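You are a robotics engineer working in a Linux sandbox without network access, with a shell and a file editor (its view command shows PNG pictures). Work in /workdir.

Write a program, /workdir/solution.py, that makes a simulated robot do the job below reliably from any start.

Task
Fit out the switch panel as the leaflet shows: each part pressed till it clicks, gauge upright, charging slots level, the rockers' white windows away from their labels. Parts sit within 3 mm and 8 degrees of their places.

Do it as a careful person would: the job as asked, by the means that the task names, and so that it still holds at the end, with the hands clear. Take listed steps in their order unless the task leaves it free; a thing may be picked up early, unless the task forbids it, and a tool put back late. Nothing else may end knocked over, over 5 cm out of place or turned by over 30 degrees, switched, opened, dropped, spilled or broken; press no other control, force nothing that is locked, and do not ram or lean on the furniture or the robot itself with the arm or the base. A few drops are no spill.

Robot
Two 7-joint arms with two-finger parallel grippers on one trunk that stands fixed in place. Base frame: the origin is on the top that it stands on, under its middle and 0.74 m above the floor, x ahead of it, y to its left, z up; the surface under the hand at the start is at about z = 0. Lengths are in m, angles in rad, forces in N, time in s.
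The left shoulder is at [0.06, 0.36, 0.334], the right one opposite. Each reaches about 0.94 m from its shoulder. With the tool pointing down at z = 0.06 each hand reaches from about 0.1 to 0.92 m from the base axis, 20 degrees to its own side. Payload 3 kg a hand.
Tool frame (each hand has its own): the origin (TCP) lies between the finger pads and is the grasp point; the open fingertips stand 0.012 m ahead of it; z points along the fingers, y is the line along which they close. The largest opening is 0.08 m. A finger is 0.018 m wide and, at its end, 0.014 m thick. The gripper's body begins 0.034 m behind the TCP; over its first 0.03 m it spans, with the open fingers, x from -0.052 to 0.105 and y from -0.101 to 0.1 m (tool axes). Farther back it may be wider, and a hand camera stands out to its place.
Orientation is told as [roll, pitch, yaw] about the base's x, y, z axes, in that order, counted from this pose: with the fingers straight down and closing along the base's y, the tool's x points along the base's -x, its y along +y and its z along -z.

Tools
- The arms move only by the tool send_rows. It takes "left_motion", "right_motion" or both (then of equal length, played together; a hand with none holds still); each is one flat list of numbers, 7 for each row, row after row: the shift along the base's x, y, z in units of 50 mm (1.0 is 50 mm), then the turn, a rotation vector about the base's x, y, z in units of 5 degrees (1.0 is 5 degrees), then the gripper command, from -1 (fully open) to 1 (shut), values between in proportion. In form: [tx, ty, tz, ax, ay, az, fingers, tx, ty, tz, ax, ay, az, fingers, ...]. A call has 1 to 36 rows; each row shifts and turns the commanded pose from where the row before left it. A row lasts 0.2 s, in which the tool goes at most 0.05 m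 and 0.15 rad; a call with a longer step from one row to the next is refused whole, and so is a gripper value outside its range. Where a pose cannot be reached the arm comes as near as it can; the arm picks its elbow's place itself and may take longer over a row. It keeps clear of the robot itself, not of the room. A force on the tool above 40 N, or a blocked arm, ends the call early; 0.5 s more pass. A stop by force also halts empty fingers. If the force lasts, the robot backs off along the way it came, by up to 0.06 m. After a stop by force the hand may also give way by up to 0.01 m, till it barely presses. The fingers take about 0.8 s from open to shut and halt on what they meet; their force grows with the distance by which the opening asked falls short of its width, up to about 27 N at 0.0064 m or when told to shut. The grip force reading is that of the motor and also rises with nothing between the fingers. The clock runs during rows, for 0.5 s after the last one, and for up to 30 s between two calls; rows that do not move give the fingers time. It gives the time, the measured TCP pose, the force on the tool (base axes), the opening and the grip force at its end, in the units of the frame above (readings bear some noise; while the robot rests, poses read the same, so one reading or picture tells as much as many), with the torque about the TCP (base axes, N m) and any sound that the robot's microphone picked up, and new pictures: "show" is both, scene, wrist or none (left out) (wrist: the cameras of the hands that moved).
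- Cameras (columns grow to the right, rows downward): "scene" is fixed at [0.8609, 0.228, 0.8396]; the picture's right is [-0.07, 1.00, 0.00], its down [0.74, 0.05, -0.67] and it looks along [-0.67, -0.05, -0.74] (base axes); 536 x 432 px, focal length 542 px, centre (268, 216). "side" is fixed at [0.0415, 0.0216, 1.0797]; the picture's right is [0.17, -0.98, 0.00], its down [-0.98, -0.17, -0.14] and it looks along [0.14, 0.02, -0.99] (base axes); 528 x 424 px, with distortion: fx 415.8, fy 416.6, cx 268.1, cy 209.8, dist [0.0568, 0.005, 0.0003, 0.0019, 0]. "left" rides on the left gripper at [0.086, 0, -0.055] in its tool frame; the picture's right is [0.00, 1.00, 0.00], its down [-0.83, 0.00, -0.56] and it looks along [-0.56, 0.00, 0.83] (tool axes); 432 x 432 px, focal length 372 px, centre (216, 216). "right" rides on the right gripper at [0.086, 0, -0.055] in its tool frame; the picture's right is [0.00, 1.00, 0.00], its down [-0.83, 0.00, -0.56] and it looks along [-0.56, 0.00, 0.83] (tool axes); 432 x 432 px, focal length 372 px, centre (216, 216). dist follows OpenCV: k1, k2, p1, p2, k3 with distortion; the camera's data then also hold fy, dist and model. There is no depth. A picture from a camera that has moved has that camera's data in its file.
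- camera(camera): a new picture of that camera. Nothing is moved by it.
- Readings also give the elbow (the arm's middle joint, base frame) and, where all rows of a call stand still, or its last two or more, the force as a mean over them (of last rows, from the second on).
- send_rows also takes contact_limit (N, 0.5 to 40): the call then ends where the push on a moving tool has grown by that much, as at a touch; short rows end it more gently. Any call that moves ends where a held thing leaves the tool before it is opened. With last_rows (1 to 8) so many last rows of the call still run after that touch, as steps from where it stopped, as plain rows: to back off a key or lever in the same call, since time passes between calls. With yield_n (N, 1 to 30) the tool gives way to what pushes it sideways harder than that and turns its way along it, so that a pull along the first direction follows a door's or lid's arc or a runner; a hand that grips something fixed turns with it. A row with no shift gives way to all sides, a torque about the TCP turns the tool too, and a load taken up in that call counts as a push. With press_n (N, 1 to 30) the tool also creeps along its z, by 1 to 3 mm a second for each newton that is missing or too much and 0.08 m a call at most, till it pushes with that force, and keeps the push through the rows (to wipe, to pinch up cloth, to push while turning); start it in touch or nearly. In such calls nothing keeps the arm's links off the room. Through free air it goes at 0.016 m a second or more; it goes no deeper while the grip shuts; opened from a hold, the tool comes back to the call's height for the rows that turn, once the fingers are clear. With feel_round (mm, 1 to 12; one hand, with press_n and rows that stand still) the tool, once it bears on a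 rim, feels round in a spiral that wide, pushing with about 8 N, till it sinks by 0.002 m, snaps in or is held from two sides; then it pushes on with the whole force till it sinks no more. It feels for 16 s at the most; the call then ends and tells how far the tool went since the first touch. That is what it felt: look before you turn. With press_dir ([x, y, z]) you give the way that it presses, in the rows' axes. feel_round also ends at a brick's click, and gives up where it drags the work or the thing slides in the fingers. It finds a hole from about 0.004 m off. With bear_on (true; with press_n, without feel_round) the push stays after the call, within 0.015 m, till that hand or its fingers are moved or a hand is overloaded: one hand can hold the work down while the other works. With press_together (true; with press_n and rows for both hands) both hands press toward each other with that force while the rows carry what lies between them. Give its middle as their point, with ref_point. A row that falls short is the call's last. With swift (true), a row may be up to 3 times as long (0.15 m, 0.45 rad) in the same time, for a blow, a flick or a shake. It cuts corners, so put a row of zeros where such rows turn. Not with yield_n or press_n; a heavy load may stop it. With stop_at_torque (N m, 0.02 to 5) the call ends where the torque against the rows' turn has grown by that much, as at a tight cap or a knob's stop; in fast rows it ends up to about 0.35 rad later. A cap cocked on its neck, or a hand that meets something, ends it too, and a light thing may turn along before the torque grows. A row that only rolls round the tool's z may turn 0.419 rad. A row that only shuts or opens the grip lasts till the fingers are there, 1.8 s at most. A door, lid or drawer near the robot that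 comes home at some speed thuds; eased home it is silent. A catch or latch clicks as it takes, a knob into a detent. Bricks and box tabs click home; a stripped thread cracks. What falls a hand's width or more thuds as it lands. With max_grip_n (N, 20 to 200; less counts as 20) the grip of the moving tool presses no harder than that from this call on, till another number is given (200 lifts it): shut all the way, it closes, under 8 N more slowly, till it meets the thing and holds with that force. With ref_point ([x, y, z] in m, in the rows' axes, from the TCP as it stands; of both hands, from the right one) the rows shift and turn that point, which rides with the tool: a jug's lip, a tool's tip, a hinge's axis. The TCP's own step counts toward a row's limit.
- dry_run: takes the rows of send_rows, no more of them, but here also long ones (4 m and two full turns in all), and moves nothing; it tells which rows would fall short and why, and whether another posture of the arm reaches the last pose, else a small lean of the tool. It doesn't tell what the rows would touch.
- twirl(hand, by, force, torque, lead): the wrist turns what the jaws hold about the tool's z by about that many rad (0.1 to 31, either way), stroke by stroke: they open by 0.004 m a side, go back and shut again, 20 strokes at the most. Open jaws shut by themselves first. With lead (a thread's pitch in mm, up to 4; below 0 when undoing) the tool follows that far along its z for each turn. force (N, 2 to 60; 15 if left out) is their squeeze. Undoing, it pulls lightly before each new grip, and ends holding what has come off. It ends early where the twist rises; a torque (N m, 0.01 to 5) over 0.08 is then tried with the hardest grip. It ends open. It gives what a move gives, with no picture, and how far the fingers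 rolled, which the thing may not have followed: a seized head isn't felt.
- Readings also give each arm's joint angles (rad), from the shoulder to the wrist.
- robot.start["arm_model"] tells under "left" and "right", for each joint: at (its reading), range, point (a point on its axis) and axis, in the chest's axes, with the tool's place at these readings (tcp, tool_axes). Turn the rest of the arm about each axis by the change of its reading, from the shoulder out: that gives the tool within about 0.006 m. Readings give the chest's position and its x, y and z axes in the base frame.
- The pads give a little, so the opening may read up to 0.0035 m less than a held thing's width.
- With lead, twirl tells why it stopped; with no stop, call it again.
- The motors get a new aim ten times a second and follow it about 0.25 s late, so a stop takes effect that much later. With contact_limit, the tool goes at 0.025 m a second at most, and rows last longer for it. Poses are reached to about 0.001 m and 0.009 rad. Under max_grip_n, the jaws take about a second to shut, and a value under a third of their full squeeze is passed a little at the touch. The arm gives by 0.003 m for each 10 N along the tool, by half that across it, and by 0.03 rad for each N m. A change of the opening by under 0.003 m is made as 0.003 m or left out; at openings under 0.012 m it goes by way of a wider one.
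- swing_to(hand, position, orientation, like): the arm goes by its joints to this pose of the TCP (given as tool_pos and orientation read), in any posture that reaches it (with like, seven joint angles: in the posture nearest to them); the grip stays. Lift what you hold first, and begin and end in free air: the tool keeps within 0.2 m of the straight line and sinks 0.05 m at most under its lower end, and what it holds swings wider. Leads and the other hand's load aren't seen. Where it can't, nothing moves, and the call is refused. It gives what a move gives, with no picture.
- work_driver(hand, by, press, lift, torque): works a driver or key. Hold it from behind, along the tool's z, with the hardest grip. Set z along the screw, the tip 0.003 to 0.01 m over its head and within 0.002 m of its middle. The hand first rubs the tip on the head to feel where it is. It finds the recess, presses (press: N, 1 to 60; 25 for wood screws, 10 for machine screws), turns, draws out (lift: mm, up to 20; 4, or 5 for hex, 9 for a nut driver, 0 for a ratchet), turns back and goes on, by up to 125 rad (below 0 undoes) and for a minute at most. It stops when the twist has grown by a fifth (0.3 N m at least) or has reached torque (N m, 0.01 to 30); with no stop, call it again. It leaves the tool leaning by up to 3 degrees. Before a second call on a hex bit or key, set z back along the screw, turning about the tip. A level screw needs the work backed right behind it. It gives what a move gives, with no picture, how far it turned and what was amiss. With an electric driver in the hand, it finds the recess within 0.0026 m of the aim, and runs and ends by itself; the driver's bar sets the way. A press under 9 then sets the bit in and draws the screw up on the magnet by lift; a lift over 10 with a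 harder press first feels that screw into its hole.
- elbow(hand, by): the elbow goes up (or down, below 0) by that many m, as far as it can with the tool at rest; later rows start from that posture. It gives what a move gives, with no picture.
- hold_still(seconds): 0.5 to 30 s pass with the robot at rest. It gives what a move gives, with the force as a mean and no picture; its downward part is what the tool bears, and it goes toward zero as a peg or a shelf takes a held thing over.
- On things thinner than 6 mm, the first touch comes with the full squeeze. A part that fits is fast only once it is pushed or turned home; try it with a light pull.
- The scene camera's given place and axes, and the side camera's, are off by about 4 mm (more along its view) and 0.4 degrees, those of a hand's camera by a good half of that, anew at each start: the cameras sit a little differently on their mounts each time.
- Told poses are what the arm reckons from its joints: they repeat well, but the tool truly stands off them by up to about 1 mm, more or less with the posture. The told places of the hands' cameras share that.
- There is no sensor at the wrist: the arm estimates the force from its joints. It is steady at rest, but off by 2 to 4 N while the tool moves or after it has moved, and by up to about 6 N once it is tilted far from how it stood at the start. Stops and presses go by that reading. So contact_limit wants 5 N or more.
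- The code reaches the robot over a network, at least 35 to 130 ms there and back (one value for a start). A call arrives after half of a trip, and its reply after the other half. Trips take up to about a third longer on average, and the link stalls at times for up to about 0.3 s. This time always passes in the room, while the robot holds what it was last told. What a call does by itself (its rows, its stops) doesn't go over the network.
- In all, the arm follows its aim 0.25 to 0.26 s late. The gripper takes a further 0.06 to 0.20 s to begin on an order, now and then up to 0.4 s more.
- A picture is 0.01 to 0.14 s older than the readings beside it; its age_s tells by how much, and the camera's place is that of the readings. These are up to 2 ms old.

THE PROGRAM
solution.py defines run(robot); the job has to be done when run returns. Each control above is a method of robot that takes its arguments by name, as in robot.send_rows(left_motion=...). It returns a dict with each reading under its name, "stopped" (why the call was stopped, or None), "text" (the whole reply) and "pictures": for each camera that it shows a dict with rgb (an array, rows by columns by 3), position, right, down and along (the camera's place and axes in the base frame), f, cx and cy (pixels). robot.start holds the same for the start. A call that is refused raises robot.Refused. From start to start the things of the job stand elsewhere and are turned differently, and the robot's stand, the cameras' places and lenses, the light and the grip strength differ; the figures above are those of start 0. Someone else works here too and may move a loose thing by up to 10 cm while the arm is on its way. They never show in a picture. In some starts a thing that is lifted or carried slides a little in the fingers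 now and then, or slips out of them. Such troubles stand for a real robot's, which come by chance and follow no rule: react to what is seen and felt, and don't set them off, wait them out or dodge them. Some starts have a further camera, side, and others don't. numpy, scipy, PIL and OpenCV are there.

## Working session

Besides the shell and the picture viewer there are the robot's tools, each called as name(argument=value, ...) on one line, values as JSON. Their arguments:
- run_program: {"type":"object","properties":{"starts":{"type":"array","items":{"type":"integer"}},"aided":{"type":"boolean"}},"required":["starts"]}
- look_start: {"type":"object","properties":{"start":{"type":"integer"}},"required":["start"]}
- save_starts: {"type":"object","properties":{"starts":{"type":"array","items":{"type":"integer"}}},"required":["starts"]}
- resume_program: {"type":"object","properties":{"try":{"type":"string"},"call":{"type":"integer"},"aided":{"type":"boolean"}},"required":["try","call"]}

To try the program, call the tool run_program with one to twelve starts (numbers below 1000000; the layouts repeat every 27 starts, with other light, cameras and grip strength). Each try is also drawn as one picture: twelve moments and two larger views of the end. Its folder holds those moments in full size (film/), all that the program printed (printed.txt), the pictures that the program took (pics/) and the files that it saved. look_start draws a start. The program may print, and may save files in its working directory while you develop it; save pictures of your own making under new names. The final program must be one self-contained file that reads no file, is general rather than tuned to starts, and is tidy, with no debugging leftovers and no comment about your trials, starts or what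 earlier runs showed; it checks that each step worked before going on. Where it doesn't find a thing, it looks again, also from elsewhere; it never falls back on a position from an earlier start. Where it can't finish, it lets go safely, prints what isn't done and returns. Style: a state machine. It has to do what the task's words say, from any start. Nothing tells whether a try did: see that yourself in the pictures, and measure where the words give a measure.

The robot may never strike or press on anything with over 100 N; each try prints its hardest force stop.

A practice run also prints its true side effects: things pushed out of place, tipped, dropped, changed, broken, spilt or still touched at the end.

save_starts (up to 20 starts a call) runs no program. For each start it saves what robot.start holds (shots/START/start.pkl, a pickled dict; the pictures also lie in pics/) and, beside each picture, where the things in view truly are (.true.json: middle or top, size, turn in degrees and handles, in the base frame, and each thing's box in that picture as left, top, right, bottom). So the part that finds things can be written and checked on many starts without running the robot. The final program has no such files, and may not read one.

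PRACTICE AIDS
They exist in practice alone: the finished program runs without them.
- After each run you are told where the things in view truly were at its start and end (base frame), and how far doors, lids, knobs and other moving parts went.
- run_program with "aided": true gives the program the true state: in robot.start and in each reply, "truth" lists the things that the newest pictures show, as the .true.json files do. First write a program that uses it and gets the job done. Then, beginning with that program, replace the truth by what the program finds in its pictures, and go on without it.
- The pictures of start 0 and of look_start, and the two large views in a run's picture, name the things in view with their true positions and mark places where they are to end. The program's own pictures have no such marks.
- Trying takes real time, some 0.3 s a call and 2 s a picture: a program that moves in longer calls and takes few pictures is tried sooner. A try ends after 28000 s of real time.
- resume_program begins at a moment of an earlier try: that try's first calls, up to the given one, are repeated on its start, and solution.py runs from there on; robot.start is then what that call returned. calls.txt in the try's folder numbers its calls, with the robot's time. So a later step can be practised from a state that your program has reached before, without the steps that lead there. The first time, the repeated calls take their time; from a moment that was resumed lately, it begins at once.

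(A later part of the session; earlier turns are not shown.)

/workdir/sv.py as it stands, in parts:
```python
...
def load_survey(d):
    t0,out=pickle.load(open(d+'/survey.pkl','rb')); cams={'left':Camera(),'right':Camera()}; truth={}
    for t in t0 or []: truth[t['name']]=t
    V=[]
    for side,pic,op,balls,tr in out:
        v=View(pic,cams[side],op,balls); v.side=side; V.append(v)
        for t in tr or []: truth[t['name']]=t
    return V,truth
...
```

```bash
cd /workdir && cat src/d_view.py src/e_motion.py
```

```text
# ==================================================================================== pictures

def sample(image, uv, border=cv2.BORDER_REPLICATE):
    """The image's values at pixel places of any shape (..., 2)."""
    flat = uv.reshape(-1, 2).astype(np.float32)
    grid = np.resize(flat, (-(-len(flat) // 1024), 1024, 2))
    values = cv2.remap(image, grid, None, cv2.INTER_LINEAR, borderMode=border)
    return values.reshape(grid.size // 2, -1)[:len(flat)].reshape(uv.shape[:-1] + image.shape[2:])


def tints(rgb):
    """Log red over green, log blue over green and log brightness."""
    logs = np.log(cv2.GaussianBlur(rgb, (0, 0), 1.0) + 2)
    return np.dstack([logs[..., 0] - logs[..., 1], logs[..., 2] - logs[..., 1], logs.mean(2)])


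class Camera:
    """What is learned about one hand's camera: how it truly sits and how it renders the bench."""

    def __init__(self):
        self.mount = np.eye(4)
        self.bench_tint = None

    def learn_bench(self, views):
        """The bench has the commonest tint in pictures taken from high up."""
        values = np.vstack([tints(view.rgb)[::3, ::3].reshape(-1, 3) for view in views])
        counts, *bins = np.histogram2d(values[:, 0], values[:, 1], 200, [[-0.5, 0.5]] * 2)
        peak = np.unravel_index(ndimage.gaussian_filter(counts, 1.5).argmax(), counts.shape)
        near = np.hypot(values[:, 0] - bins[0][peak[0]], values[:, 1] - bins[1][peak[1]]) < 0.025
        self.bench_tint = np.median(values[near], 0)


class View:
    """A picture from a hand's camera, and the robot's body as it stood then."""

    def __init__(self, picture, camera, opening, robot_balls=np.zeros((0, 4))):
        self.camera, self.opening, self.robot_balls = camera, opening, robot_balls
        self.focal = np.array([picture["f"], picture.get("fy", picture["f"])])
        self.centre = np.array([picture["cx"], picture["cy"]]) - 0.5
        self.rgb = picture["rgb"].astype(np.float32)
        if picture.get("dist") is not None:
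            K = np.array([[self.focal[0], 0, self.centre[0]], [0, self.focal[1], self.centre[1]], [0, 0, 1]])
            self.rgb = cv2.undistort(self.rgb, K, np.array(picture["dist"], float))
        axes = np.column_stack([picture["right"], picture["down"], picture["along"]])
        self.told = pose(picture["position"], Rotation.from_matrix(axes).as_matrix())
        self.tool = self.told @ inverse(CAMERA_MOUNT)
        self.size = np.array(self.rgb.shape[1::-1])
        self.smooth = cv2.GaussianBlur(self.rgb, (0, 0), 0.7)

    @property
    def pose(self):
        return self.told @ self.camera.mount

    def pixels(self, points):
        """Pixel places of points given in the camera's frame."""
        return points[..., :2] / np.maximum(points[..., 2:], 1e-3) * self.focal + self.centre

    def project(self, points):
        return self.pixels(carry(inverse(self.pose), points))

    def shows(self, uv, border=4):
        return ((uv > border) & (uv < self.size - 1 - border)).all(-1)

    def silhouette(self, clouds):
        """A mask of the convex outlines of clouds given in the base frame."""
        mask = np.zeros(self.size[::-1], np.uint8)
        for cloud in clouds:
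            cv2.fillConvexPoly(mask, cv2.convexHull(self.project(cloud).clip(-3000, 3000).round().astype(np.int32)), 1)
        return mask

    def unblocked(self):
        """1 where the robot does not hide the bench."""
        fingers = [carry(self.tool, np.array(list(itertools.product(*zip(low - MM, high + MM))))) for low, high in hand_boxes(self.opening)[4:]]
        blocked = self.silhouette(fingers) > 0
        rays = unit(np.dstack([(np.indices(self.size).T - self.centre) / self.focal, np.ones(self.size[::-1])]))[::2, ::2]
        centres = carry(inverse(self.pose), self.robot_balls[:, :3])
        distances = np.linalg.norm(centres, axis=1)
        cosines = np.sqrt(np.maximum(1 - (self.robot_balls[:, 3] / distances) ** 2, 0))
        behind = (rays @ unit(centres).T > cosines).any(2)
        return 1 - (blocked | (cv2.resize(behind.astype(np.uint8), self.size.tolist()) > 0)).astype(np.float32)

    def tints(self):
        """Each pixel's tint relative to the bench in this picture's light."""
        values = tints(self.rgb) - self.camera.bench_tint
        bench = (np.hypot(values[..., 0], values[..., 1]) < 0.025) & (abs(values[..., 2]) < 0.7)
        values[..., 2] -= np.median(np.r_[values[bench, 2], np.zeros(3000)])
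        return values

    def bare_bench(self):
        """255 where the picture surely shows nothing but the bench."""
        light = cv2.morphologyEx(self.tints[..., 2], cv2.MORPH_CLOSE, np.ones((5, 5)))
        even = np.hypot(cv2.Sobel(light, -1, 1, 0), cv2.Sobel(light, -1, 0, 1)) < 0.3
        bench = (np.hypot(self.tints[..., 0], self.tints[..., 1]) < 0.03) & (light > -0.9) & (light < 0.45)
        bench = cv2.morphologyEx(bench.astype(np.uint8), cv2.MORPH_CLOSE, np.ones((3, 3))) * even * self.unblocked.astype(np.uint8)
        _, labels, stats, _ = cv2.connectedComponentsWithStats(cv2.erode(bench, np.ones((3, 3)), borderValue=0), connectivity=4)
        return np.uint8(255) * ((stats[:, cv2.CC_STAT_AREA] > 400)[labels] & (labels > 0))

    def on_map(self, image, height):
        """An image of this view laid out on the map's cells at a height."""
        K = np.array([[self.focal[0], 0, self.centre[0]], [0, self.focal[1], self.centre[1]], [0, 0, 1]])
        cell_to_point = np.array([[0, CELL, MAP_CORNER[0] + CELL / 2], [CELL, 0, MAP_CORNER[1] + CELL / 2], [0, 0, height], [0, 0, 1]])
        H = K @ inverse(self.pose)[:3] @ cell_to_point
        laid = cv2.warpPerspective(image, H, MAP_SHAPE[::-1], flags=cv2.INTER_LINEAR | cv2.WARP_INVERSE_MAP)
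        laid[H[2, 0] * np.arange(MAP_SHAPE[1]) + H[2, 1] * np.arange(MAP_SHAPE[0])[:, None] + H[2, 2] < 0] = 0
        return laid

    def edge_points(self, shape, C, hidden):
        """A shape's visible edge points, their pixels and their normals; C is its pose in the camera."""
        points, directions = shape.outline(inverse(C)[:3, 3])
        uv = self.pixels(carry(C, points))
        along = self.pixels(carry(C, points + MM * directions)) - uv
        normals = unit(along)[:, ::-1] * [1, -1]
        lengths = np.linalg.norm(along, axis=1)
        keep = self.shows(uv) & (lengths > 0.3 * np.median(lengths))
        keep[keep] = ~hidden(carry(C, points[keep]))
        return points[keep], uv[keep], normals[keep]

    def nearest_edges(self, uv, normals, reach):
        """How far along its normal the picture's edge lies from each pixel place, and how strong it is."""
        steps = np.arange(-reach - 1, reach + 1.01, 0.5)
        across = normals[:, ::-1] * [1, -1]
        places = uv[:, None, None] + steps[:, None, None] * normals[:, None, None] + np.array([-1, 0, 1])[:, None] * across[:, None, None]
        profile = sample(self.smooth, places).mean(2)
        slope = np.linalg.norm(profile[:, 2:] - profile[:, :-2], axis=2)
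        before, middle, after = slope[:, :-2], slope[:, 1:-1], slope[:, 2:]
        peaks = np.where((middle >= before) & (middle > after), middle, 0)
        best = (np.sqrt(peaks) * np.exp(-0.5 * (steps[2:-2] / reach) ** 2)).argmax(1)
        before, middle, after, strength = (values[np.arange(len(uv)), best] for values in (before, middle, after, peaks))
        between_steps = np.clip(0.5 * (before - after) / np.minimum(before - 2 * middle + after, -1e-6), -0.5, 0.5)
        return steps[2:-2][best] + 0.5 * between_steps, strength


@dataclass
class Sighting:
    """A shape in a view. `place` turns the unknowns of a fit into the shape's pose in the camera's frame."""
    view: View
    shape: Shape
    place: object
    hidden: object = lambda points: np.zeros(len(points), bool)


def refine(sightings, sigmas, reaches=(4, 3, 2, 2, 1.5), start=None):
    """Fit the unknowns (expected: 0, give or take sigmas) so that the shapes' edges lie on the pictures' edges.

    Gives the unknowns and, for each sighting, the share of its edge points that found their edge.
    """
    sigmas = np.asarray(sigmas, float)
    x = np.zeros(len(sigmas)) if start is None else np.array(start, float)
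    shares = np.zeros(len(sightings))
    for reach in reaches:
        rows, misses, weights, owners = [], [], [], []
        for index, s in enumerate(sightings):
            C = s.place(x)
            points, uv, normals = s.view.edge_points(s.shape, C, s.hidden)
            if len(points) < 8:
                continue
            miss, strength = s.view.nearest_edges(uv, normals, reach)
            moved = np.array([s.place(x + 1e-5 * change) for change in np.eye(len(x))])
            rows.append(((s.view.pixels(carry(moved, points)) - uv) * normals).sum(2).T / 1e-5)
            misses.append(miss)
            weights.append(strength ** 2 / (strength ** 2 + 8.0 ** 2) * min(1, 120 / len(points)))
            owners.append(np.full(len(points), index))
            shares[index] = np.mean((abs(miss) < 1) & (strength > 3))
        if not rows:
            break
        J, miss, weight = np.vstack(rows), np.concatenate(misses), np.concatenate(weights)
        step = np.zeros(len(x))
        for _ in range(5):
            w = weight / (1 + ((miss - J @ step) / (0.3 * reach)) ** 2) ** 2 / 0.6 ** 2
            step = np.linalg.solve(J.T @ (J * w[:, None]) + np.diag(sigmas ** -2), J.T @ (w * miss) - x / sigmas ** 2)
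        x += step
    return x, shares


# ====================================================================================== motion

class Link:
    """The robot's controls, with its latest readings and the clicks that it has heard."""

    def __init__(self, robot):
        self.robot, self.readings, self.clicks = robot, dict(robot.start), 0

    def call(self, control, **arguments):
        try:
            reply = getattr(self.robot, control)(**arguments)
        except self.robot.Refused as refusal:
            raise Setback(f"{control} was refused: {refusal}") from None
        self.readings.update(reply)
        self.clicks += any(sound in str(reply.get("heard")) for sound in ("snap", "click"))
        return reply


class Arm:
    """One arm: its readings, its commanded pose (aim), what it holds, and its elementary moves."""

    def __init__(self, link, side):
        self.link, self.side, self.camera = link, side, Camera()
        chest = pose(link.readings["chest position"], np.transpose(link.readings["chest axes"]))
        self.chain = Chain(link.readings["arm_model"][side], chest)
        self.aim, self.grip = self.pose, -1.0
        self.part = self.hold = None  # the held part and its pose in the tool frame
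        self.other = None
        self.parked = np.array([np.sign(self.chain.shoulder[1]) * self.chain.signs[0] * 1.2, -0.45, 0, 2.1, 0, 1.45, -0.8])

    def reading(self, name):
        return np.array(self.link.readings[f"{self.side}_{name}"])

    @property
    def pose(self):
        return pose(self.reading("tool_pos"), Rotation.from_euler("xyz", self.reading("orientation")).as_matrix() @ DOWN[:3, :3])

    @property
    def q(self):
        return self.reading("joint angles")

    @property
    def opening(self):
        return float(self.reading("width"))

    @property
    def load(self):
        """Points of the held part in the tool frame."""
        return carry(self.hold, self.part.shape.cloud[::3]) if self.part else np.zeros((0, 3))

    def rows(self, goals, pace):
        rows, start = [], self.aim
        for goal in goals:
            move = np.concatenate([goal[:3, 3] - start[:3, 3], Rotation.from_matrix(goal[:3, :3] @ start[:3, :3].T).as_rotvec()])
            count = int(np.ceil(max(np.linalg.norm(move[:3]) / pace, np.linalg.norm(move[3:]) / min(0.14, 8 * pace), 0.5)))
            rows += [[*(move[:3] / count / 0.05), *(move[3:] / count / (5 * DEG)), self.grip]] * count
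            start = goal
        return rows

    def send(self, rows, **options):
        """Play rows; tells why they were stopped, if they were."""
        for first in range(0, len(rows), 36):
            motion = np.ravel(rows[first:first + 36]).tolist()
            stopped = self.link.call("send_rows", **{self.side + "_motion": motion}, **options)["stopped"]
            if stopped:
                return stopped

    def push(self, *goals, pace=0.025, rest=0, **options):
        """Command straight lines through the goals, whatever the tool meets; tells why it stopped, if it did."""
        stopped = self.send(self.rows(goals, pace) + [[0] * 6 + [self.grip]] * rest, **options)
        self.aim = self.pose if stopped else goals[-1]
        return stopped

    def move(self, *goals, **options):
        """Go through free air along straight lines."""
        stopped = self.push(*goals, **options)
        distance, angle = gap(self.pose, goals[-1])
        if stopped or distance > 4 * MM or angle > 2 * DEG:
            self.aim = self.pose
            raise Setback(f"the {self.side} arm did not arrive: {stopped or 'it fell short'}")

    def rehearse(self, *goals):
        """Have the robot check that it can follow straight lines through the goals."""
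        text = self.link.call("dry_run", **{self.side + "_motion": np.ravel(self.rows(goals, 0.03)[:36]).tolist()})["text"]
        if "fall short" in text:
            raise Setback(text)

    def swing(self, q):
        goal = self.chain.tool(q)
        orientation = Rotation.from_matrix(goal[:3, :3] @ DOWN[:3, :3]).as_euler("xyz")
        stopped = self.link.call("swing_to", hand=self.side, position=goal[:3, 3].tolist(), orientation=orientation.tolist(), like=q.tolist())["stopped"]
        self.aim = goal
        if stopped or gap(self.pose, goal)[0] > 10 * MM:
            self.aim = self.pose
            raise Setback(f"the {self.side} arm did not finish its swing: {stopped or 'it fell short'}")

    def set_fingers(self, opening):
        self.grip = float(np.clip(1 - 2 * opening / WIDEST, -1, 1))
        self.push(self.aim, rest=1)

    def let_go(self, opening):
        self.set_fingers(opening)
        self.part = self.hold = None

    def view(self):
        picture = self.link.call("camera", camera=self.side)["pictures"][self.side]
        return View(picture, self.camera, self.opening, np.vstack([arm.chain.body(arm.q, hand=arm is not self) for arm in (self, self.other)]))
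```

```bash
cd /workdir && cat src/f_room.py src/g_find.py; cat solution.py; cat sv.py t13.py devlog.py
```

```text
# ======================================================================== the room for the arms

CELL = 3 * MM
MAP_CORNER, MAP_SHAPE = np.array([-0.25, -1.05]), (368, 700)
UNSEEN = 0.27  # the height assumed where the bench has not been seen
# Room that the hand keeps: cells sideways and height for its fingers and load, then the same for its body.
TIGHT, EASY, TRANSIT = (1, 0.8 * MM, 3, 4 * MM), (2, 0.8 * MM, 6, 10 * MM), (11, 30 * MM, 11, 30 * MM)
BODY_GAP = 0.024  # room that the robot keeps from itself


def cells(points, size=1):
    index = ((points[..., :2] - MAP_CORNER) / CELL).astype(int).clip(0, np.array(MAP_SHAPE) - 1) // size
    return index[..., 0], index[..., 1]


def cell_points(z=0.0):
    places = (np.moveaxis(np.indices(MAP_SHAPE), 0, -1) + 0.5) * CELL + MAP_CORNER
    return np.dstack([places, np.full(MAP_SHAPE, z)])


def widen(heights, count):
    return cv2.dilate(heights, cv2.getStructuringElement(cv2.MORPH_ELLIPSE if count > 1 else cv2.MORPH_RECT, (2 * count + 1,) * 2))


class Relief:
    """The heights of all that stands on the bench: unknown things (roof) and the points of known ones."""

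    def __init__(self, roof, clouds=()):
        self.heights = np.maximum(roof, 1.7 * MM).astype(np.float32)
        for cloud in clouds:
            np.maximum.at(self.heights, cells(cloud), cloud[:, 2].astype(np.float32))
        self.widened = functools.lru_cache(None)(lambda count: widen(self.heights, count))
        coarse = self.heights.reshape(MAP_SHAPE[0] // 4, 4, -1, 4).max((1, 3))
        across = np.hypot(*np.mgrid[-6:7, -6:7]) * 4 * CELL
        self.under_balls = ndimage.grey_dilation(coarse, footprint=across < 0.072, structure=np.sqrt(np.maximum(0.072 ** 2 - across ** 2, 0)))

    def spare(self, tools, opening, room, load=None):
        """For each tool pose, how much higher than needed the hand and its load are."""
        body, fingers = hand_points(round(opening / MM))
        if load is not None:
            fingers = np.vstack([fingers, load])
        spare = []
        for points, (count, height) in zip((fingers, body), (room[:2], room[2:])):
            points = carry(np.reshape(tools, (-1, 4, 4)), points)
            spare.append((points[..., 2] - self.widened(count)[cells(points)]).min(1) - height)
        return np.minimum(*spare)

    def spare_of_links(self, chain, balls):
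        """For each posture's balls, how much higher than needed the elbow, forearm and wrist are."""
        outer = (chain.ball_links >= 4) & (chain.ball_links <= 7)
        return (balls[:, outer, 2] - self.under_balls[cells(balls[:, outer], 4)] - chain.ball_radii[outer] + 0.06).min(1)


def ball_gap(centres, radii, other_centres, other_radii):
    distances = np.linalg.norm(centres[:, :, None] - other_centres[..., None, :, :], axis=-1)
    return (distances - radii[:, None] - other_radii).min((1, 2))


def body_gap(arm, balls, other_q, hands_meet=False):
    """For each posture's balls, the least gap to the arm's own shoulder, the stand and the other arm."""
    links, radii = arm.chain.ball_links, arm.chain.ball_radii
    other = arm.other.chain.body(other_q, hand=not hands_meet)
    fixed = np.vstack([other, arm.chain.foot, STAND])
    gaps = [ball_gap(balls[:, links >= 5], radii[links >= 5], balls[:, links <= 2], radii[links <= 2]),
            ball_gap(balls[:, links >= 5], radii[links >= 5], fixed[:, :3], fixed[:, 3]),
            ball_gap(balls[:, (links == 3) | (links == 4)], radii[(links == 3) | (links == 4)], fixed[:len(other), :3], fixed[:len(other), 3]),
            ball_gap(balls[:, (links == 3) | (links == 4)], radii[(links == 3) | (links == 4)], STAND[:, :3], STAND[:, 3])]
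    return np.min(gaps, 0)


def along(path, spacing):
    """Poses closely spaced along straight lines through the path, and where its own poses are among them."""
    poses, marks = [path[0]], [0]
    for start, end in zip(path, path[1:]):
        distance, angle = gap(start, end)
        count = int(np.ceil(max(distance / spacing, angle / 0.2, 0.5)))
        poses += [between(start, end, share) for share in np.arange(1, count + 1) / count]
        marks.append(len(poses) - 1)
    return np.array(poses), marks


@dataclass
class Way:
    """Straight lines from a gate in free air to a last pose, with the arm's postures at the corners."""
    path: list
    postures: list
    cost: float


def find_way(arm, path, relief, other_q, hands_meet=False):
    """The way along the path in the most comfortable posture that keeps clear all along, or None."""
    chain = arm.chain
    q = chain.postures(path[-1], 0.06)
    q = q[::1 + len(q) // 60]
    poses, marks = along(path[::-1], 0.04)
    history, strain = np.zeros((len(q), 0, 7)), np.zeros(len(q))
    for T in poses:
        if not len(q):
            return None
        q, arrived = chain.follow(q, T)
        balls, slack = chain.balls(q), chain.slack(q)
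        gaps = body_gap(arm, balls, other_q, hands_meet)
        good = arrived & (slack > 0.06) & (q[:, 3] > 0.6) & (gaps > BODY_GAP) & (relief.spare_of_links(chain, balls) > 0)
        strain = np.maximum(strain, 6 * np.maximum(0.3 - slack, 0) + 80 * np.maximum(0.05 - gaps, 0) + 3 * np.maximum(1.1 - q[:, 3], 0))
        q, strain, history = q[good], strain[good], np.concatenate([history, q[:, None]], 1)[good]
    if not len(q):
        return None
    cost = strain + 0.25 * np.linalg.norm(q[:, [2, 4]], axis=1) ** 2
    return Way(list(path), list(history[cost.argmin(), marks[::-1]]), cost.min())


def find_route(arm, goal, relief):
    """Postures through which the arm can swing to the goal posture, clear of the robot and the bench."""
    chain, start = arm.chain, arm.q

    def margins(q):
        balls = chain.balls(q)
        return np.array([body_gap(arm, balls, arm.other.q) - 0.04, relief.spare_of_links(chain, balls) - 0.02,
                         relief.spare(chain.frames(q)[:, 8], arm.opening, TRANSIT, arm.load)])

    def sweep(a, b):
        return np.linspace(a, b, 2 + int(abs(b - a).max() / 0.08))

    def clear(a, b):
        return (margins(sweep(a, b)).min(1) > needed).all()

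    def pieces(a, b):
        places = chain.frames(sweep(a, b))[:, 8, :3, 3]
        bulge = np.linalg.norm(places - np.linspace(places[0], places[-1], len(places)), axis=1).max()
        if bulge < 0.12 and places[:, 2].min() > min(places[0, 2], places[-1, 2]) - 0.03:
            return [b]
        return pieces(a, (a + b) / 2) + pieces((a + b) / 2, b)

    needed = np.minimum(margins(np.array([start, goal])).min(1) - 3 * MM, 0)
    if clear(start, goal):
        return pieces(start, goal)
    random = np.random.default_rng(0)
    for spread_of_tries in np.linspace(0.05, 0.7, 150):
        via = start + random.uniform(0.2, 0.8) * (goal - start)
        via[1:6] += random.uniform(0, 2 * spread_of_tries + 0.3) * (arm.parked - via)[1:6]
        via += spread_of_tries * random.normal(size=7) * 0.6
        if chain.slack(via) > 0.15 and margins(via[None]).min() > 0.01 and clear(start, via) and clear(via, goal):
            return pieces(start, via) + pieces(via, goal)
    raise Setback(f"no clear route for the {arm.side} arm")


def viewpoint(arm, eye, target, relief):
    """The most comfortable way to put the arm's camera at the eye, looking at the target, or None."""
    forward = unit(np.subtract(target, eye))
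    right = unit(np.cross(forward, [0.01, 0, 1]))
    camera = pose(eye, np.column_stack([right, np.cross(forward, right), forward]))
    tools = camera @ turn("z", np.arange(0, 360, 30) * DEG) @ inverse(CAMERA_MOUNT)
    ways = [find_way(arm, [T], relief, arm.other.q) for T in tools[relief.spare(tools, arm.opening, TRANSIT, arm.load) > 0]]
    for way in filter(None, ways):
        way.cost += 0.25 * np.linalg.norm(way.postures[0] - arm.q) + 1.5 * way.path[0][2, 2]
    return min(filter(None, ways), key=lambda way: way.cost, default=None)


# ================================================================================ finding things

def mean_on_map(views, image_of, height):
    """The mean over the views of an image's values at the map's cells."""
    total = sum(view.on_map(image_of(view) * view.unblocked, height) for view in views)
    return total / np.maximum(sum(view.on_map(view.unblocked, height) for view in views), 1)


def carve(views):
    """Upper bounds for the heights on the bench: a line of sight to bare bench passes through free air."""
    roof, overhang = np.full(MAP_SHAPE, UNSEEN, np.float32), np.zeros(MAP_SHAPE, np.float32)
    for height in np.r_[np.arange(0.26, 0.12, -0.014), np.arange(0.12, 0.005, -0.006)]:
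        free = np.max([view.on_map(view.bare_bench, height) for view in views], 0) > 127
        roof[free] = height
        if height < 0.1:
            solid = ~free & (sum(view.on_map(view.unblocked, height) for view in views) > 4.5)
            overhang = np.maximum(overhang, cv2.morphologyEx(np.float32(solid * (height + 0.006)), cv2.MORPH_OPEN, np.ones((4, 4))))
    roof = np.maximum(roof, overhang)
    roof[roof < 13 * MM] = 0
    return roof
import sys; sys.path.insert(0,'/workdir')
from core import *
import pickle,time
SURVEY=[((0.66,0.62,0.50),(0.33,0.66)),((0.70,0.36,0.50),(0.33,0.38)),((0.70,0.10,0.50),(0.33,0.12)),((0.45,0.14,0.50),(0.33,0.14)),((0.32,-0.02,0.47),(0.25,0.34)),((0.14,0.10,0.50),(0.36,0.12)),((0.32,0.36,0.47),(0.22,0.0)),((0.20,0.42,0.50),(0.38,0.42)),((0.34,0.28,0.47),(0.27,0.62)),((0.36,0.68,0.47),(0.27,0.40)),((0.2,0.70,0.50),(0.3,0.70))]
def run(robot):
    t00=time.time()
    L=Link(robot); A=[Arm(L,s) for s in ('left','right')]; A[0].other,A[1].other=A[1],A[0]
    rel=Relief(np.full(MAP_SHAPE,UNSEEN)); out=[]
    def go(a,q):
        for v in find_route(a,q,rel):
            a.swing(v)
            if abs(a.q-v).max()>0.1: print('qerr',(a.q-v).round(2))
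    for a in A: a.move(shift(z=max(0,0.38-a.pose[2,3]))@a.pose)
    for a in sorted(A,key=lambda a:-abs(a.pose[1,3])): go(a,a.parked)
    for a in A:
        s=np.sign(a.chain.shoulder[1])
        for e,t in SURVEY:
            try:
                w=viewpoint(a,np.array(e)*[1,s,1],np.array([*t,0])*[1,s,1],rel)
                go(a,w.postures[0])
            except Setback as x: print(e,x); continue
            o=L.call('camera',camera=a.side)
            out.append((a.side,o['pictures'][a.side],a.opening,np.vstack([b.chain.body(b.q,hand=b is not a) for b in (a,a.other)]),o.get('truth')))
        go(a,a.parked)
    pickle.dump((robot.start.get('truth'),out),open('survey.pkl','wb'))
    print(time.time()-t00)
from core import *
import pickle,glob
def load_survey(d):
    t0,out=pickle.load(open(d+'/survey.pkl','rb')); cams={'left':Camera(),'right':Camera()}; truth={}
    for t in t0 or []: truth[t['name']]=t
    V=[]
    for side,pic,op,balls,tr in out:
        v=View(pic,cams[side],op,balls); v.side=side; V.append(v)
        for t in tr or []: truth[t['name']]=t
    return V,truth
def grid(ims,cols,f):
    ims=list(ims)
    while len(ims)%cols: ims.append(np.zeros_like(ims[0]))
    cv2.imwrite(f,np.vstack([np.hstack(ims[i:i+cols]) for i in range(0,len(ims),cols)]))
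def bgr(v,sc=1): return cv2.resize(v.rgb[:,:,::-1].astype(np.uint8),None,fx=sc,fy=sc,interpolation=cv2.INTER_AREA)
if __name__=='__main__':
    import sys
    V,t=load_survey(sys.argv[1]); grid([bgr(v,0.62) for v in V],6,'v/a.png')
from sv import *
import sys,time
ims=[]
for d in sys.argv[1:]:
    V,truth=load_survey(glob.glob(f'runs/01[23]_start{d}')[0]); t=time.time()
    for side in ('left','right'):
        vs=[v for v in V if v.side==side]; vs[0].camera.learn_bench(vs)
    roof=carve(V); print(time.time()-t)
    im=cv2.applyColorMap((np.sqrt(roof/0.27)*255).astype(np.uint8),cv2.COLORMAP_TURBO)
    for t in truth.values():
        c=cells(np.array(t['centre'])); cv2.circle(im,(int(c[1]),int(c[0])),1,(255,255,255),-1)
    ims.append(cv2.resize(im[50:340,60:640],None,fx=1.4,fy=1.4,interpolation=cv2.INTER_NEAREST))
grid(ims,2,'v/a.png')
"""development only: records every call and reply"""
import pickle,time
class Rec:
    def __init__(s,robot):
        s._r=robot; s.start=robot.start; s.Refused=robot.Refused; s._f=open('log.pkl','wb'); pickle.dump(('start',None,robot.start),s._f); s._f.flush(); s.n=0; s.tag=None
    def __getattr__(s,name):
        def call(**k):
            s.n+=1
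            try: o=getattr(s._r,name)(**k)
            except s.Refused as e:
                pickle.dump((name,k,{'refused':str(e),'tag':s.tag}),s._f); s._f.flush(); raise
            o['tag']=s.tag
            pickle.dump((name,k,o),s._f); s._f.flush(); return o
        return call
def load(d):
    out=[]
    with open(d+'/log.pkl','rb') as f:
        while True:
            try: out.append(pickle.load(f))
            except EOFError: return out
```

```bash
cd /workdir && python3 sv.py runs/013_start31 && cat t9.py meas.py dev2.py truthtab.py && python3 -c "
from sv import *
V,t=load_survey('runs/013_start31')
for k,v in t.items(): print(k, {a:b for a,b in v.items() if a not in('name','box')})
" | cut -c1-260
```

```text
from meas import *
import sys
L5=load('runs/005_start0');L8=load('runs/008_start13')
def gauge(d): return Shape(Solid('black',[(-d['L'],d['rb']-d['c']),(d['c']-d['L'],d['rb']),(0,d['rb'])]),Solid('metal',[(0,d['R']),(d['h1'],d['R']),(d['H'],d['R2'])]),Solid('white',[(d['H']+.05,d['rd'])]))
def charging(d): return Shape(Solid('black',[(-d['L'],d['rb']-d['c']),(d['c']-d['L'],d['rb']),(0,d['rb'])]),Solid('teal',[(0,d['R']),(d['h1'],d['R']),(d['H'],d['R2'])]))
def power(d): return Shape(Solid('metal',[(-d['L'],d['rb']-d['c']),(d['c']-d['L'],d['rb']),(0,d['rb'])]),Solid('white',[(0,d['R']),(d['h1'],d['R']),(d['H'],d['R2'])]),Solid('grey',[(d['H']+.05,d['rd'])]))
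def knob(d): return Shape(Solid('black',[(0,d['R']),(d['h1'],d['R']),(d['H'],d['R2'])]))
def dimmer(d): return Shape(Solid('black',[(-d['L'],d['b']-d['c'],d['b']-d['c']),(d['c']-d['L'],d['b'],d['b']),(0,d['b'],d['b'])]),Solid('grey',[(0,d['R'],d['R']),(d['H'],d['R'],d['R'])]),Solid('metal',[(d['H'],d['rs']),(d['Hs']-1,d['rs']),(d['Hs'],d['rs']-1)]))
def rocker(d): return Shape(Solid('black',[(-d['L'],d['bx']-d['c'],d['by']-d['c']),(d['c']-d['L'],d['bx'],d['by']),(0,d['bx'],d['by'])]),Solid('black',[(0,d['fx'],d['fy']),(d['f'],d['fx'],d['fy'])]),Solid('red',[(d['f'],d['cx'],d['cy']),(d['H']-d['cc'],d['cx'],d['cy']),(d['H'],d['cx']-d['cc'],d['cy']-d['cc'])]))
def ori(v):
    g=cv2.GaussianBlur(v.rgb,(0,0),1.0); gx=cv2.Sobel(g,-1,1,0)/8; gy=cv2.Sobel(g,-1,0,1)/8
    xx,yy,xy=(gx*gx).sum(2),(gy*gy).sum(2),(gx*gy).sum(2); t=xx+yy+25
    return np.dstack([(xx-yy)/t,2*xy/t])
def align(shape,V,T):
    """shift each view's told pose so that the model lands on the picture"""
    for v in V:
        O=ori(v); C=inverse(v.pose)@T
        pts,uv,n=v.edge_points(shape,C,lambda p:np.zeros(len(p),bool)); w=np.column_stack([n[:,0]**2-n[:,1]**2,2*n[:,0]*n[:,1]])
        sh=np.array(list(itertools.product(np.arange(-14,15),repeat=2)),float)
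        s=(sample(O,uv[None]+sh[:,None])*w).sum(2).mean(1); b=sh[s.argmax()]*C[2,3]/v.focal
        v.told=v.told@shift(-b[0],-b[1],0); print('  shift',b*1000,s.max().round(2),end='')
    print()
jobs={'gauge':(gauge,dict(L=28,rb=23.6,c=2,R=28,h1=9,H=11,R2=26,rd=25),[(L8,'battery'),(L5,'battery')],'battery gauge',0,('L','c')),
'charging':(charging,dict(L=30,rb=13.6,c=2,R=18,h1=9.5,H=11,R2=16.5),[(L5,'charging'),(L8,'charging')],'charging outlet',0,('c',)),
'power':(power,dict(L=30,rb=12.1,c=2,R=16.5,h1=10,H=11,R2=15.5,rd=10.5),[(L5,'power')],'power outlet',82,()),
'knob':(knob,dict(R=13,h1=18,H=20,R2=11.5),[(L5,'knob')],'dimmer knob',0,()),
'dimmer':(dimmer,dict(L=22,b=11.6,c=2,R=17,H=8,rs=2.8,Hs=22),[(L8,'dimmer'),(L5,'dimmer')],'dimmer unit',76,()),
'rocker':(rocker,dict(L=28,bx=10,by=18,c=2,fx=13,fy=22,f=3,cx=10,cy=18,H=13,cc=1),[(L8,'red')],'red rocker switch',84,())}
ims=[]
for k,(mk,d0,srcs,name,tilt,fixed) in jobs.items():
  for L,pre in srcs:
    V=getviews(L,pre); t=V[0].truth[name]; print(k,len(V)); shape=mk(d0)
    T0=shift(*t['centre'])@turn('z',(t['yaw']+180)*DEG)@turn('y',tilt*DEG)@shift(*-shape.middle)
    T0=shift(0,0,-carry(T0,shape.corners)[:,2].min())@T0
    align(shape,V,T0)
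    d,x,S=fitdims(mk,dict(d0),V,T0,sig=[1e-3]*3+([0.02]*3 if tilt else [1e-4]*3),rounds=6,reach0=(3,2),vs=[1e-3,1e-3,3e-4]+[1e-3]*3,fixed=fixed)
    T=T0@nudge(x[:6]); print('  ',T[:3,3],np.arccos(T[2,2])/DEG,carry(T,S[0].shape.corners)[:,2].min())
    ims+=[overlay(s.view,s.shape,s.place(x),sz=170,sc=1.8) for s in (S[1:3] if k!='rocker' else S[:4])]
grid(ims,5,'v/a.png')
from dev2 import *
from devlog import load
def overlay(view,shape,C,hidden=lambda p:np.zeros(len(p),bool),sz=200,sc=3,col=(0,0,255)):
    pts,uv,n=view.edge_points(shape,C,hidden)
    c=view.pixels(carry(C,shape.middle[None]))[0]; c=np.clip(c,sz/2,432-sz/2).round(); 
    im=cv2.getRectSubPix(view.rgb[:,:,::-1].copy(),(sz,sz),(c[0]-.5,c[1]-.5)); im=(255*(im/255).clip(0,1)**0.7).astype(np.uint8)
    im=cv2.resize(im,None,fx=sc,fy=sc,interpolation=cv2.INTER_CUBIC)
    for p in (uv-c+sz/2+.5)*sc-.5: cv2.circle(im,(int(p[0]*8),int(p[1]*8)),8,col,-1,cv2.LINE_AA,3)
    return im
def grid(ims,cols,f):
    ims=list(ims)
    while len(ims)%cols: ims.append(np.zeros_like(ims[0]))
    cv2.imwrite(f,np.vstack([np.hstack(ims[i:i+cols]) for i in range(0,len(ims),cols)]))
def fitdims(make,dims,views,T0,sig=[2e-3]*3+[0.05]*3,rounds=4,reach0=(8,6,4,3),fixed=(),vs=[5e-4]*3+[2e-3]*3):
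    """joint fit of dims, object pose, and per-view pose error"""
    names=[k for k in dims if k not in fixed]; n=len(views)
    x=np.zeros(6+6*n); sg=np.r_[sig,vs*n]
    def S(shape): return [Sighting(v,shape,lambda x,i=i,v=v: inverse(v.pose@nudge(x[6+6*i:12+6*i]))@T0@nudge(x[:6])) for i,v in enumerate(views)]
    x,sh=refine(S(make(dims)),sg,reach0)
    for r in range(rounds):
        reach=[4,3,2,1.5,1.5,1.5][r]
        shape=make(dims); rows=[];ms=[];ws=[]
        alts=[make({**dims,k:dims[k]+0.01}) for k in names]
        for s in S(shape):
            C=s.place(x); pts,uv,nr=s.view.edge_points(shape,C,s.hidden)
            m,st=s.view.nearest_edges(uv,nr,reach)
            moved=np.array([s.place(x+1e-5*c) for c in np.eye(len(x))])
            J=((s.view.pixels(carry(moved,pts))-uv)*nr).sum(2).T/1e-5
            Jd=[]
            for a in alts:
                d,i=cKDTree(a.edges[:,:3]+1e-3*a.edges[:,3:6]).query(pts+1e-3*shape.edges[cKDTree(shape.edges[:,:3]).query(pts)[1],3:6])
                j=((s.view.pixels(carry(C,a.edges[i,:3]))-uv)*nr).sum(1)/0.01; j[d>3e-5]=0; Jd.append(j)
            rows.append(np.hstack([J,np.array(Jd).T])); ms.append(m); ws.append(st**2/(st**2+64))
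        J=np.vstack(rows);m=np.concatenate(ms);w0=np.concatenate(ws); sgg=np.r_[sg,[1.0]*len(names)]; xx=np.r_[x,np.zeros(len(names))]; step=np.zeros(len(xx))
        for _ in range(6):
            w=w0/(1+((m-J@step)/(0.3*reach))**2)**2/0.6**2
            H=J.T@(J*w[:,None])+np.diag(sgg**-2.); step=np.linalg.solve(H,J.T@(w*m)-xx/sgg**2)
        x=x+step[:len(x)]; dims={**dims,**{k:dims[k]+v for k,v in zip(names,step[len(x):])}}
    sd=np.sqrt(np.diag(np.linalg.inv(H)))[len(x):]
    print({k:f'{dims[k]:.2f}({e:.2f})' for k,e in zip(names,sd)},'rms',np.sqrt(np.average((m-J@step)**2,weights=w)))
    return dims,x,S(make(dims))
def getviews(L,pre,cam=None):
    out=[]
    for n,k,o in L:
        if n=='camera' and o['tag'] and o['tag'][0].startswith(pre):
            v=View(list(o['pictures'].values())[0],cam or Camera(),o['tag'][3]); v.rtool=o['tag'][2]; v.tag=o['tag'][0]; v.truth={t['name']:t for t in o.get('truth',[])}; out.append(v)
    return out
from core import *
from devlog import Rec
import time
np.set_printoptions(precision=4,suppress=True,linewidth=200)
CAM=pose([0.086,0,-0.055],np.array([[0,1,0],[-0.8267,0,-0.5627],[-0.5627,0,0.8267]]).T)
u,_,vt=np.linalg.svd(CAM[:3,:3]); CAM[:3,:3]=u@vt
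def look(target,yaw,el,dist):
    yaw*=DEG; el*=DEG
    a=np.array([np.cos(yaw)*np.cos(el),np.sin(yaw)*np.cos(el),-np.sin(el)]); r=np.array([-np.sin(yaw),np.cos(yaw),0])
    return pose(np.array(target)-a*dist,np.column_stack([r,np.cross(a,r),a]))@inverse(CAM)
class D:
    def __init__(s,robot):
        s.r=Rec(robot); s.st=dict(robot.start); s.g={'left':-1,'right':-1}
        import pickle
        m=robot.start.get('arm_model') or pickle.load(open('/workdir/shots/0/start.pkl','rb'))['arm_model']
        s.c={h:Chain(m[h],shift(0,0,0.334)) for h in s.g}
    def up(s,o):
        s.st.update(o)
        if o.get('stopped'): print('   STOP',o['stopped'])
        return o
    def T(s,h): return pose(s.st[h+'_tool_pos'],Rotation.from_euler('xyz',s.st[h+'_orientation']).as_matrix()@DOWN[:3,:3])
    def q(s,h): return np.array(s.st[h+'_joint angles'])
    def best(s,h,T):
        Q=s.c[h].postures(T,0.12)
        if not len(Q): return None
        cost=np.linalg.norm((Q-s.q(h))*[1,1,1,1,1,1,.3],axis=1)+np.linalg.norm(Q[:,[2,4]],axis=1)
        return Q[np.argmin(cost)]
    def swing(s,h,T,q=None):
        if q is None: q=s.best(h,T)
        if q is None: print('no ik');return None
        t=s.st['clock']; q0=s.q(h)
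        try: o=s.up(s.r.swing_to(hand=h,position=T[:3,3].tolist(),orientation=Rotation.from_matrix(T[:3,:3]@DOWN[:3,:3]).as_euler('xyz').tolist(),like=q.tolist()))
        except s.r.Refused as e: print('REFUSED',e); return None
        print(f'swing {h} dq {abs(q-q0).max():.2f} t {o["clock"]-t:.1f} qerr {abs(s.q(h)-q).max():.3f} gap {np.array(gap(T,s.T(h)))}')
        return o
    def rows(s,h,T,v=0.045,w=0.14,g=None):
        if g is not None: s.g[h]=g
        A=s.T(h); d=T[:3,3]-A[:3,3]; rv=Rotation.from_matrix(T[:3,:3]@A[:3,:3].T).as_rotvec()
        n=int(max(1,np.ceil(np.linalg.norm(d)/v),np.ceil(np.linalg.norm(rv)/w)))
        return [float(x) for x in list(d/n/0.05)+list(rv/n/5/DEG)+[s.g[h]]]*n
    def line(s,h,T,v=0.045,w=0.14,g=None,**k):
        q0=s.q(h); rows=s.rows(h,T,v,w,g); t=s.st['clock']
        for i in range(0,len(rows),252):
            o=s.up(s.r.send_rows(**{h+'_motion':rows[i:i+252]},**k))
            if o.get('stopped'): break
        print(f'line {h} t {o["clock"]-t:.1f} gap {np.array(gap(T,s.T(h)))} q-pred {abs(s.c[h].follow(q0,T)[0][0]-s.q(h)).max():.3f} F {o[h+"_contact_force"]} w {o[h+"_width"]}', [k for k in o if 'sound' in k or 'heard' in k])
        return o
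    def grip(s,h,w,n=1,**k):
        s.g[h]=float(np.clip(1-w/0.04,-1,1)); o=s.up(s.r.send_rows(**{h+'_motion':[0,0,0,0,0,0,s.g[h]]*n},**k)); print('grip',h,w,o[h+'_width'],o[h+'_finger_force']); return o
    def pic(s,h,tag):
        s.r.tag=(tag,h,s.T(h) if h in s.g else None,s.st.get(h+'_width')); o=s.r.camera(camera=h); s.r.tag=None; return o
import json,glob,pickle
N=['switch panel','leaflet','battery gauge','charging outlet','power outlet','dimmer unit','dimmer knob','red rocker switch','green rocker switch','blue rocker switch','yellow rocker switch']
for s in range(27):
    th={}
    for f in glob.glob(f'shots/{s}/pics/*.true.json'):
        for t in json.load(open(f))['things']: th[t['name']]=t
    d=pickle.load(open(f'shots/{s}/start.pkl','rb'))
    print('--',s,len(d['pictures']),d['left_tool_pos'],d['right_tool_pos'], 'scene',d['pictures']['scene']['position'], 'side',d['pictures'].get('side',{}).get('position'))
    print('   ',' | '.join(f"{n.split()[0][:3]}{n.split()[-1][0]} {th[n]['centre'][0]:.2f},{th[n]['centre'][1]:.2f},{th[n].get('yaw'):.0f},t{th[n].get('tilt')}" if n in th else n+' MISSING' for n in N))
    print('    others:',[n for n in th if n not in N])
switch panel {'centre': [0.279, 0.173, 0.026], 'size': [0.26, 0.15, 0.051], 'yaw': -88.0, 'tilt': 0, 'foot_top_z': [0.0, 0.051]}
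battery gauge {'centre': [0.428, 0.181, 0.02], 'size': [0.056, 0.056, 0.039], 'yaw': 93.0, 'tilt': 0, 'foot_top_z': [0.0, 0.039]}
charging outlet {'centre': [0.181, -0.026, 0.021], 'size': [0.036, 0.036, 0.041], 'yaw': -15.0, 'tilt': 0, 'foot_top_z': [0.0, 0.041]}
power outlet {'centre': [0.266, -0.03, 0.015], 'size': [0.033, 0.033, 0.041], 'yaw': -180.0, 'tilt': 82, 'foot_top_z': [-0.004, 0.034]}
dimmer unit {'centre': [0.448, 0.069, 0.016], 'size': [0.034, 0.034, 0.044], 'yaw': 158.0, 'tilt': 76, 'foot_top_z': [-0.005, 0.038]}
dimmer knob {'centre': [0.335, -0.124, 0.01], 'size': [0.026, 0.026, 0.02], 'yaw': -138.0, 'tilt': 0, 'foot_top_z': [0.0, 0.02]}
yellow rocker switch {'centre': [0.418, 0.275, 0.012], 'size': [0.026, 0.044, 0.041], 'yaw': 45.0, 'tilt': 84, 'foot_top_z': [-0.003, 0.027]}
blue rocker switch {'centre': [0.088, 0.196, 0.012], 'size': [0.026, 0.044, 0.041], 'yaw': 59.0, 'tilt': 84, 'foot_top_z': [-0.003, 0.027]}
green rocker switch {'centre': [0.088, 0.125, 0.012], 'size': [0.026, 0.044, 0.041], 'yaw': 12.0, 'tilt': 84, 'foot_top_z': [-0.003, 0.027]}
red rocker switch {'centre': [0.351, 0.374, 0.012], 'size': [0.026, 0.044, 0.041], 'yaw': 63.0, 'tilt': 84, 'foot_top_z': [-0.003, 0.027]}
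leaflet {'centre': [0.599, -0.455, 0.133], 'size': [0.42, 0.193, 0.265], 'yaw': -90.0, 'tilt': 0, 'foot_top_z': [0.0, 0.265]}
red hose tail {'centre': [0.381, 0.64, 0.031], 'size': [0.021, 0.021, 0.05], 'yaw': -90.0, 'tilt': 0, 'foot_top_z': [0.006, 0.056]}
strainer bowl {'centre': [0.3, 0.555, 0.028], 'size': [0.048, 0.048, 0.055], 'yaw': -90.0, 'tilt': 0, 'foot_top_z': [0.0, 0.055]}
yellow hose tail {'centre': [0.327, 0.64, 0.031], 'size': [0.021, 0.021, 0.05], 'yaw': -90.0, 'tilt': 0, 'foot_top_z': [0.006, 0.056]}
hose tail holder {'centre': [0.3, 0.64, 0.01], 'size': [0.05, 0.22, 0.02], 'yaw': -90.0, 'tilt': 0, 'foot_top_z': [0.0, 0.02]}
strainer screen {'centre': [0.22, 0.555, 0.026], 'size': [0.028, 0.028, 0.052], 'yaw': -90.0, 'tilt': 0, 'foot_top_z': [0.0, 0.052]}
label printer cover {'centre': [0.874, 0.62, 0.205], 'handles': [[0.902, 0.62, 0.212]], 'moves': 'turns', 'axis': [0.0, -1.0, 0.0], 'pivot': [0.841, 0.62, 0.204], 'now': -0.0, 'shut_open': [0.0, 110.0]}
label printer {'centre': [0.93, 0.653, 0.18], 'size': [0.203, 0.177, 0.04], 'yaw': 90.0, 'tilt': 0, 'foot_top_z': [0.16, 0.2]}
multimeter {'centre': [0.93, 0.39, 0.177], 'size': [0.09, 0.17, 0.034], 'yaw': 90.0, 'tilt': 0, 'foot_top_z': [0.16, 0.194]}
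multimeter dial {'centre': [0.955, 0.39, 0.205], 'handles': [[0.955, 0.39, 0.213]], 'moves': 'turns', 'axis': [0.0, 0.0, -1.0], 'pivot': [0.955, 0.39, 0.195], 'now': 0.0, 'shut_open': [0.0, 120.0]}
heat gun {'centre': [0.892, 0.143, 0.193], 'size': [0.215, 0.148, 0.066], 'yaw': 82.0, 'tilt': 0, 'foot_top_z': [0.16, 0.226]}
bench rag {'centre': [0.9, -0.058, 0.162], 'corners': [[1.0, -0.088, 0.161], [1.0, -0.014, 0.161], [0.8, -0.012, 0.161], [0.801, -0.086, 0.161]], 'top_z': 0.163, 'own_corners': [[1.0, -0.088, 0.161], [1.0, -0.088, 0.163], [0.803, -0.086, 0.163], [0.801, -0.086
rack upright {'centre': [0.267, -0.178, 0.058], 'size': [0.009, 0.082, 0.101], 'yaw': -90.0, 'tilt': 0, 'foot_top_z': [0.007, 0.108]}
blue hose tail {'centre': [0.273, 0.64, 0.031], 'size': [0.021, 0.021, 0.05], 'yaw': -90.0, 'tilt': 0, 'foot_top_z': [0.006, 0.056]}
green hose tail {'centre': [0.219, 0.64, 0.031], 'size': [0.021, 0.021, 0.05], 'yaw': -90.0, 'tilt': 0, 'foot_top_z': [0.006, 0.056]}
rack back board {'centre': [0.39, -0.295, 0.049], 'size': [0.236, 0.007, 0.085], 'yaw': -90.0, 'tilt': 0, 'foot_top_z': [0.006, 0.091]}
back board holder {'centre': [0.39, -0.295, 0.012], 'size': [0.16, 0.05, 0.024], 'yaw': -90.0, 'tilt': 0, 'foot_top_z': [0.0, 0.024]}
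upright holder {'centre': [0.26, -0.23, 0.012], 'size': [0.15, 0.06, 0.023], 'yaw': -90.0, 'tilt': 0, 'foot_top_z': [0.0, 0.023]}
spice rack base {'centre': [0.245, -0.455, 0.009], 'size': [0.236, 0.088, 0.018], 'yaw': -90.0, 'tilt': 0, 'foot_top_z': [0.0, 0.018]}
```

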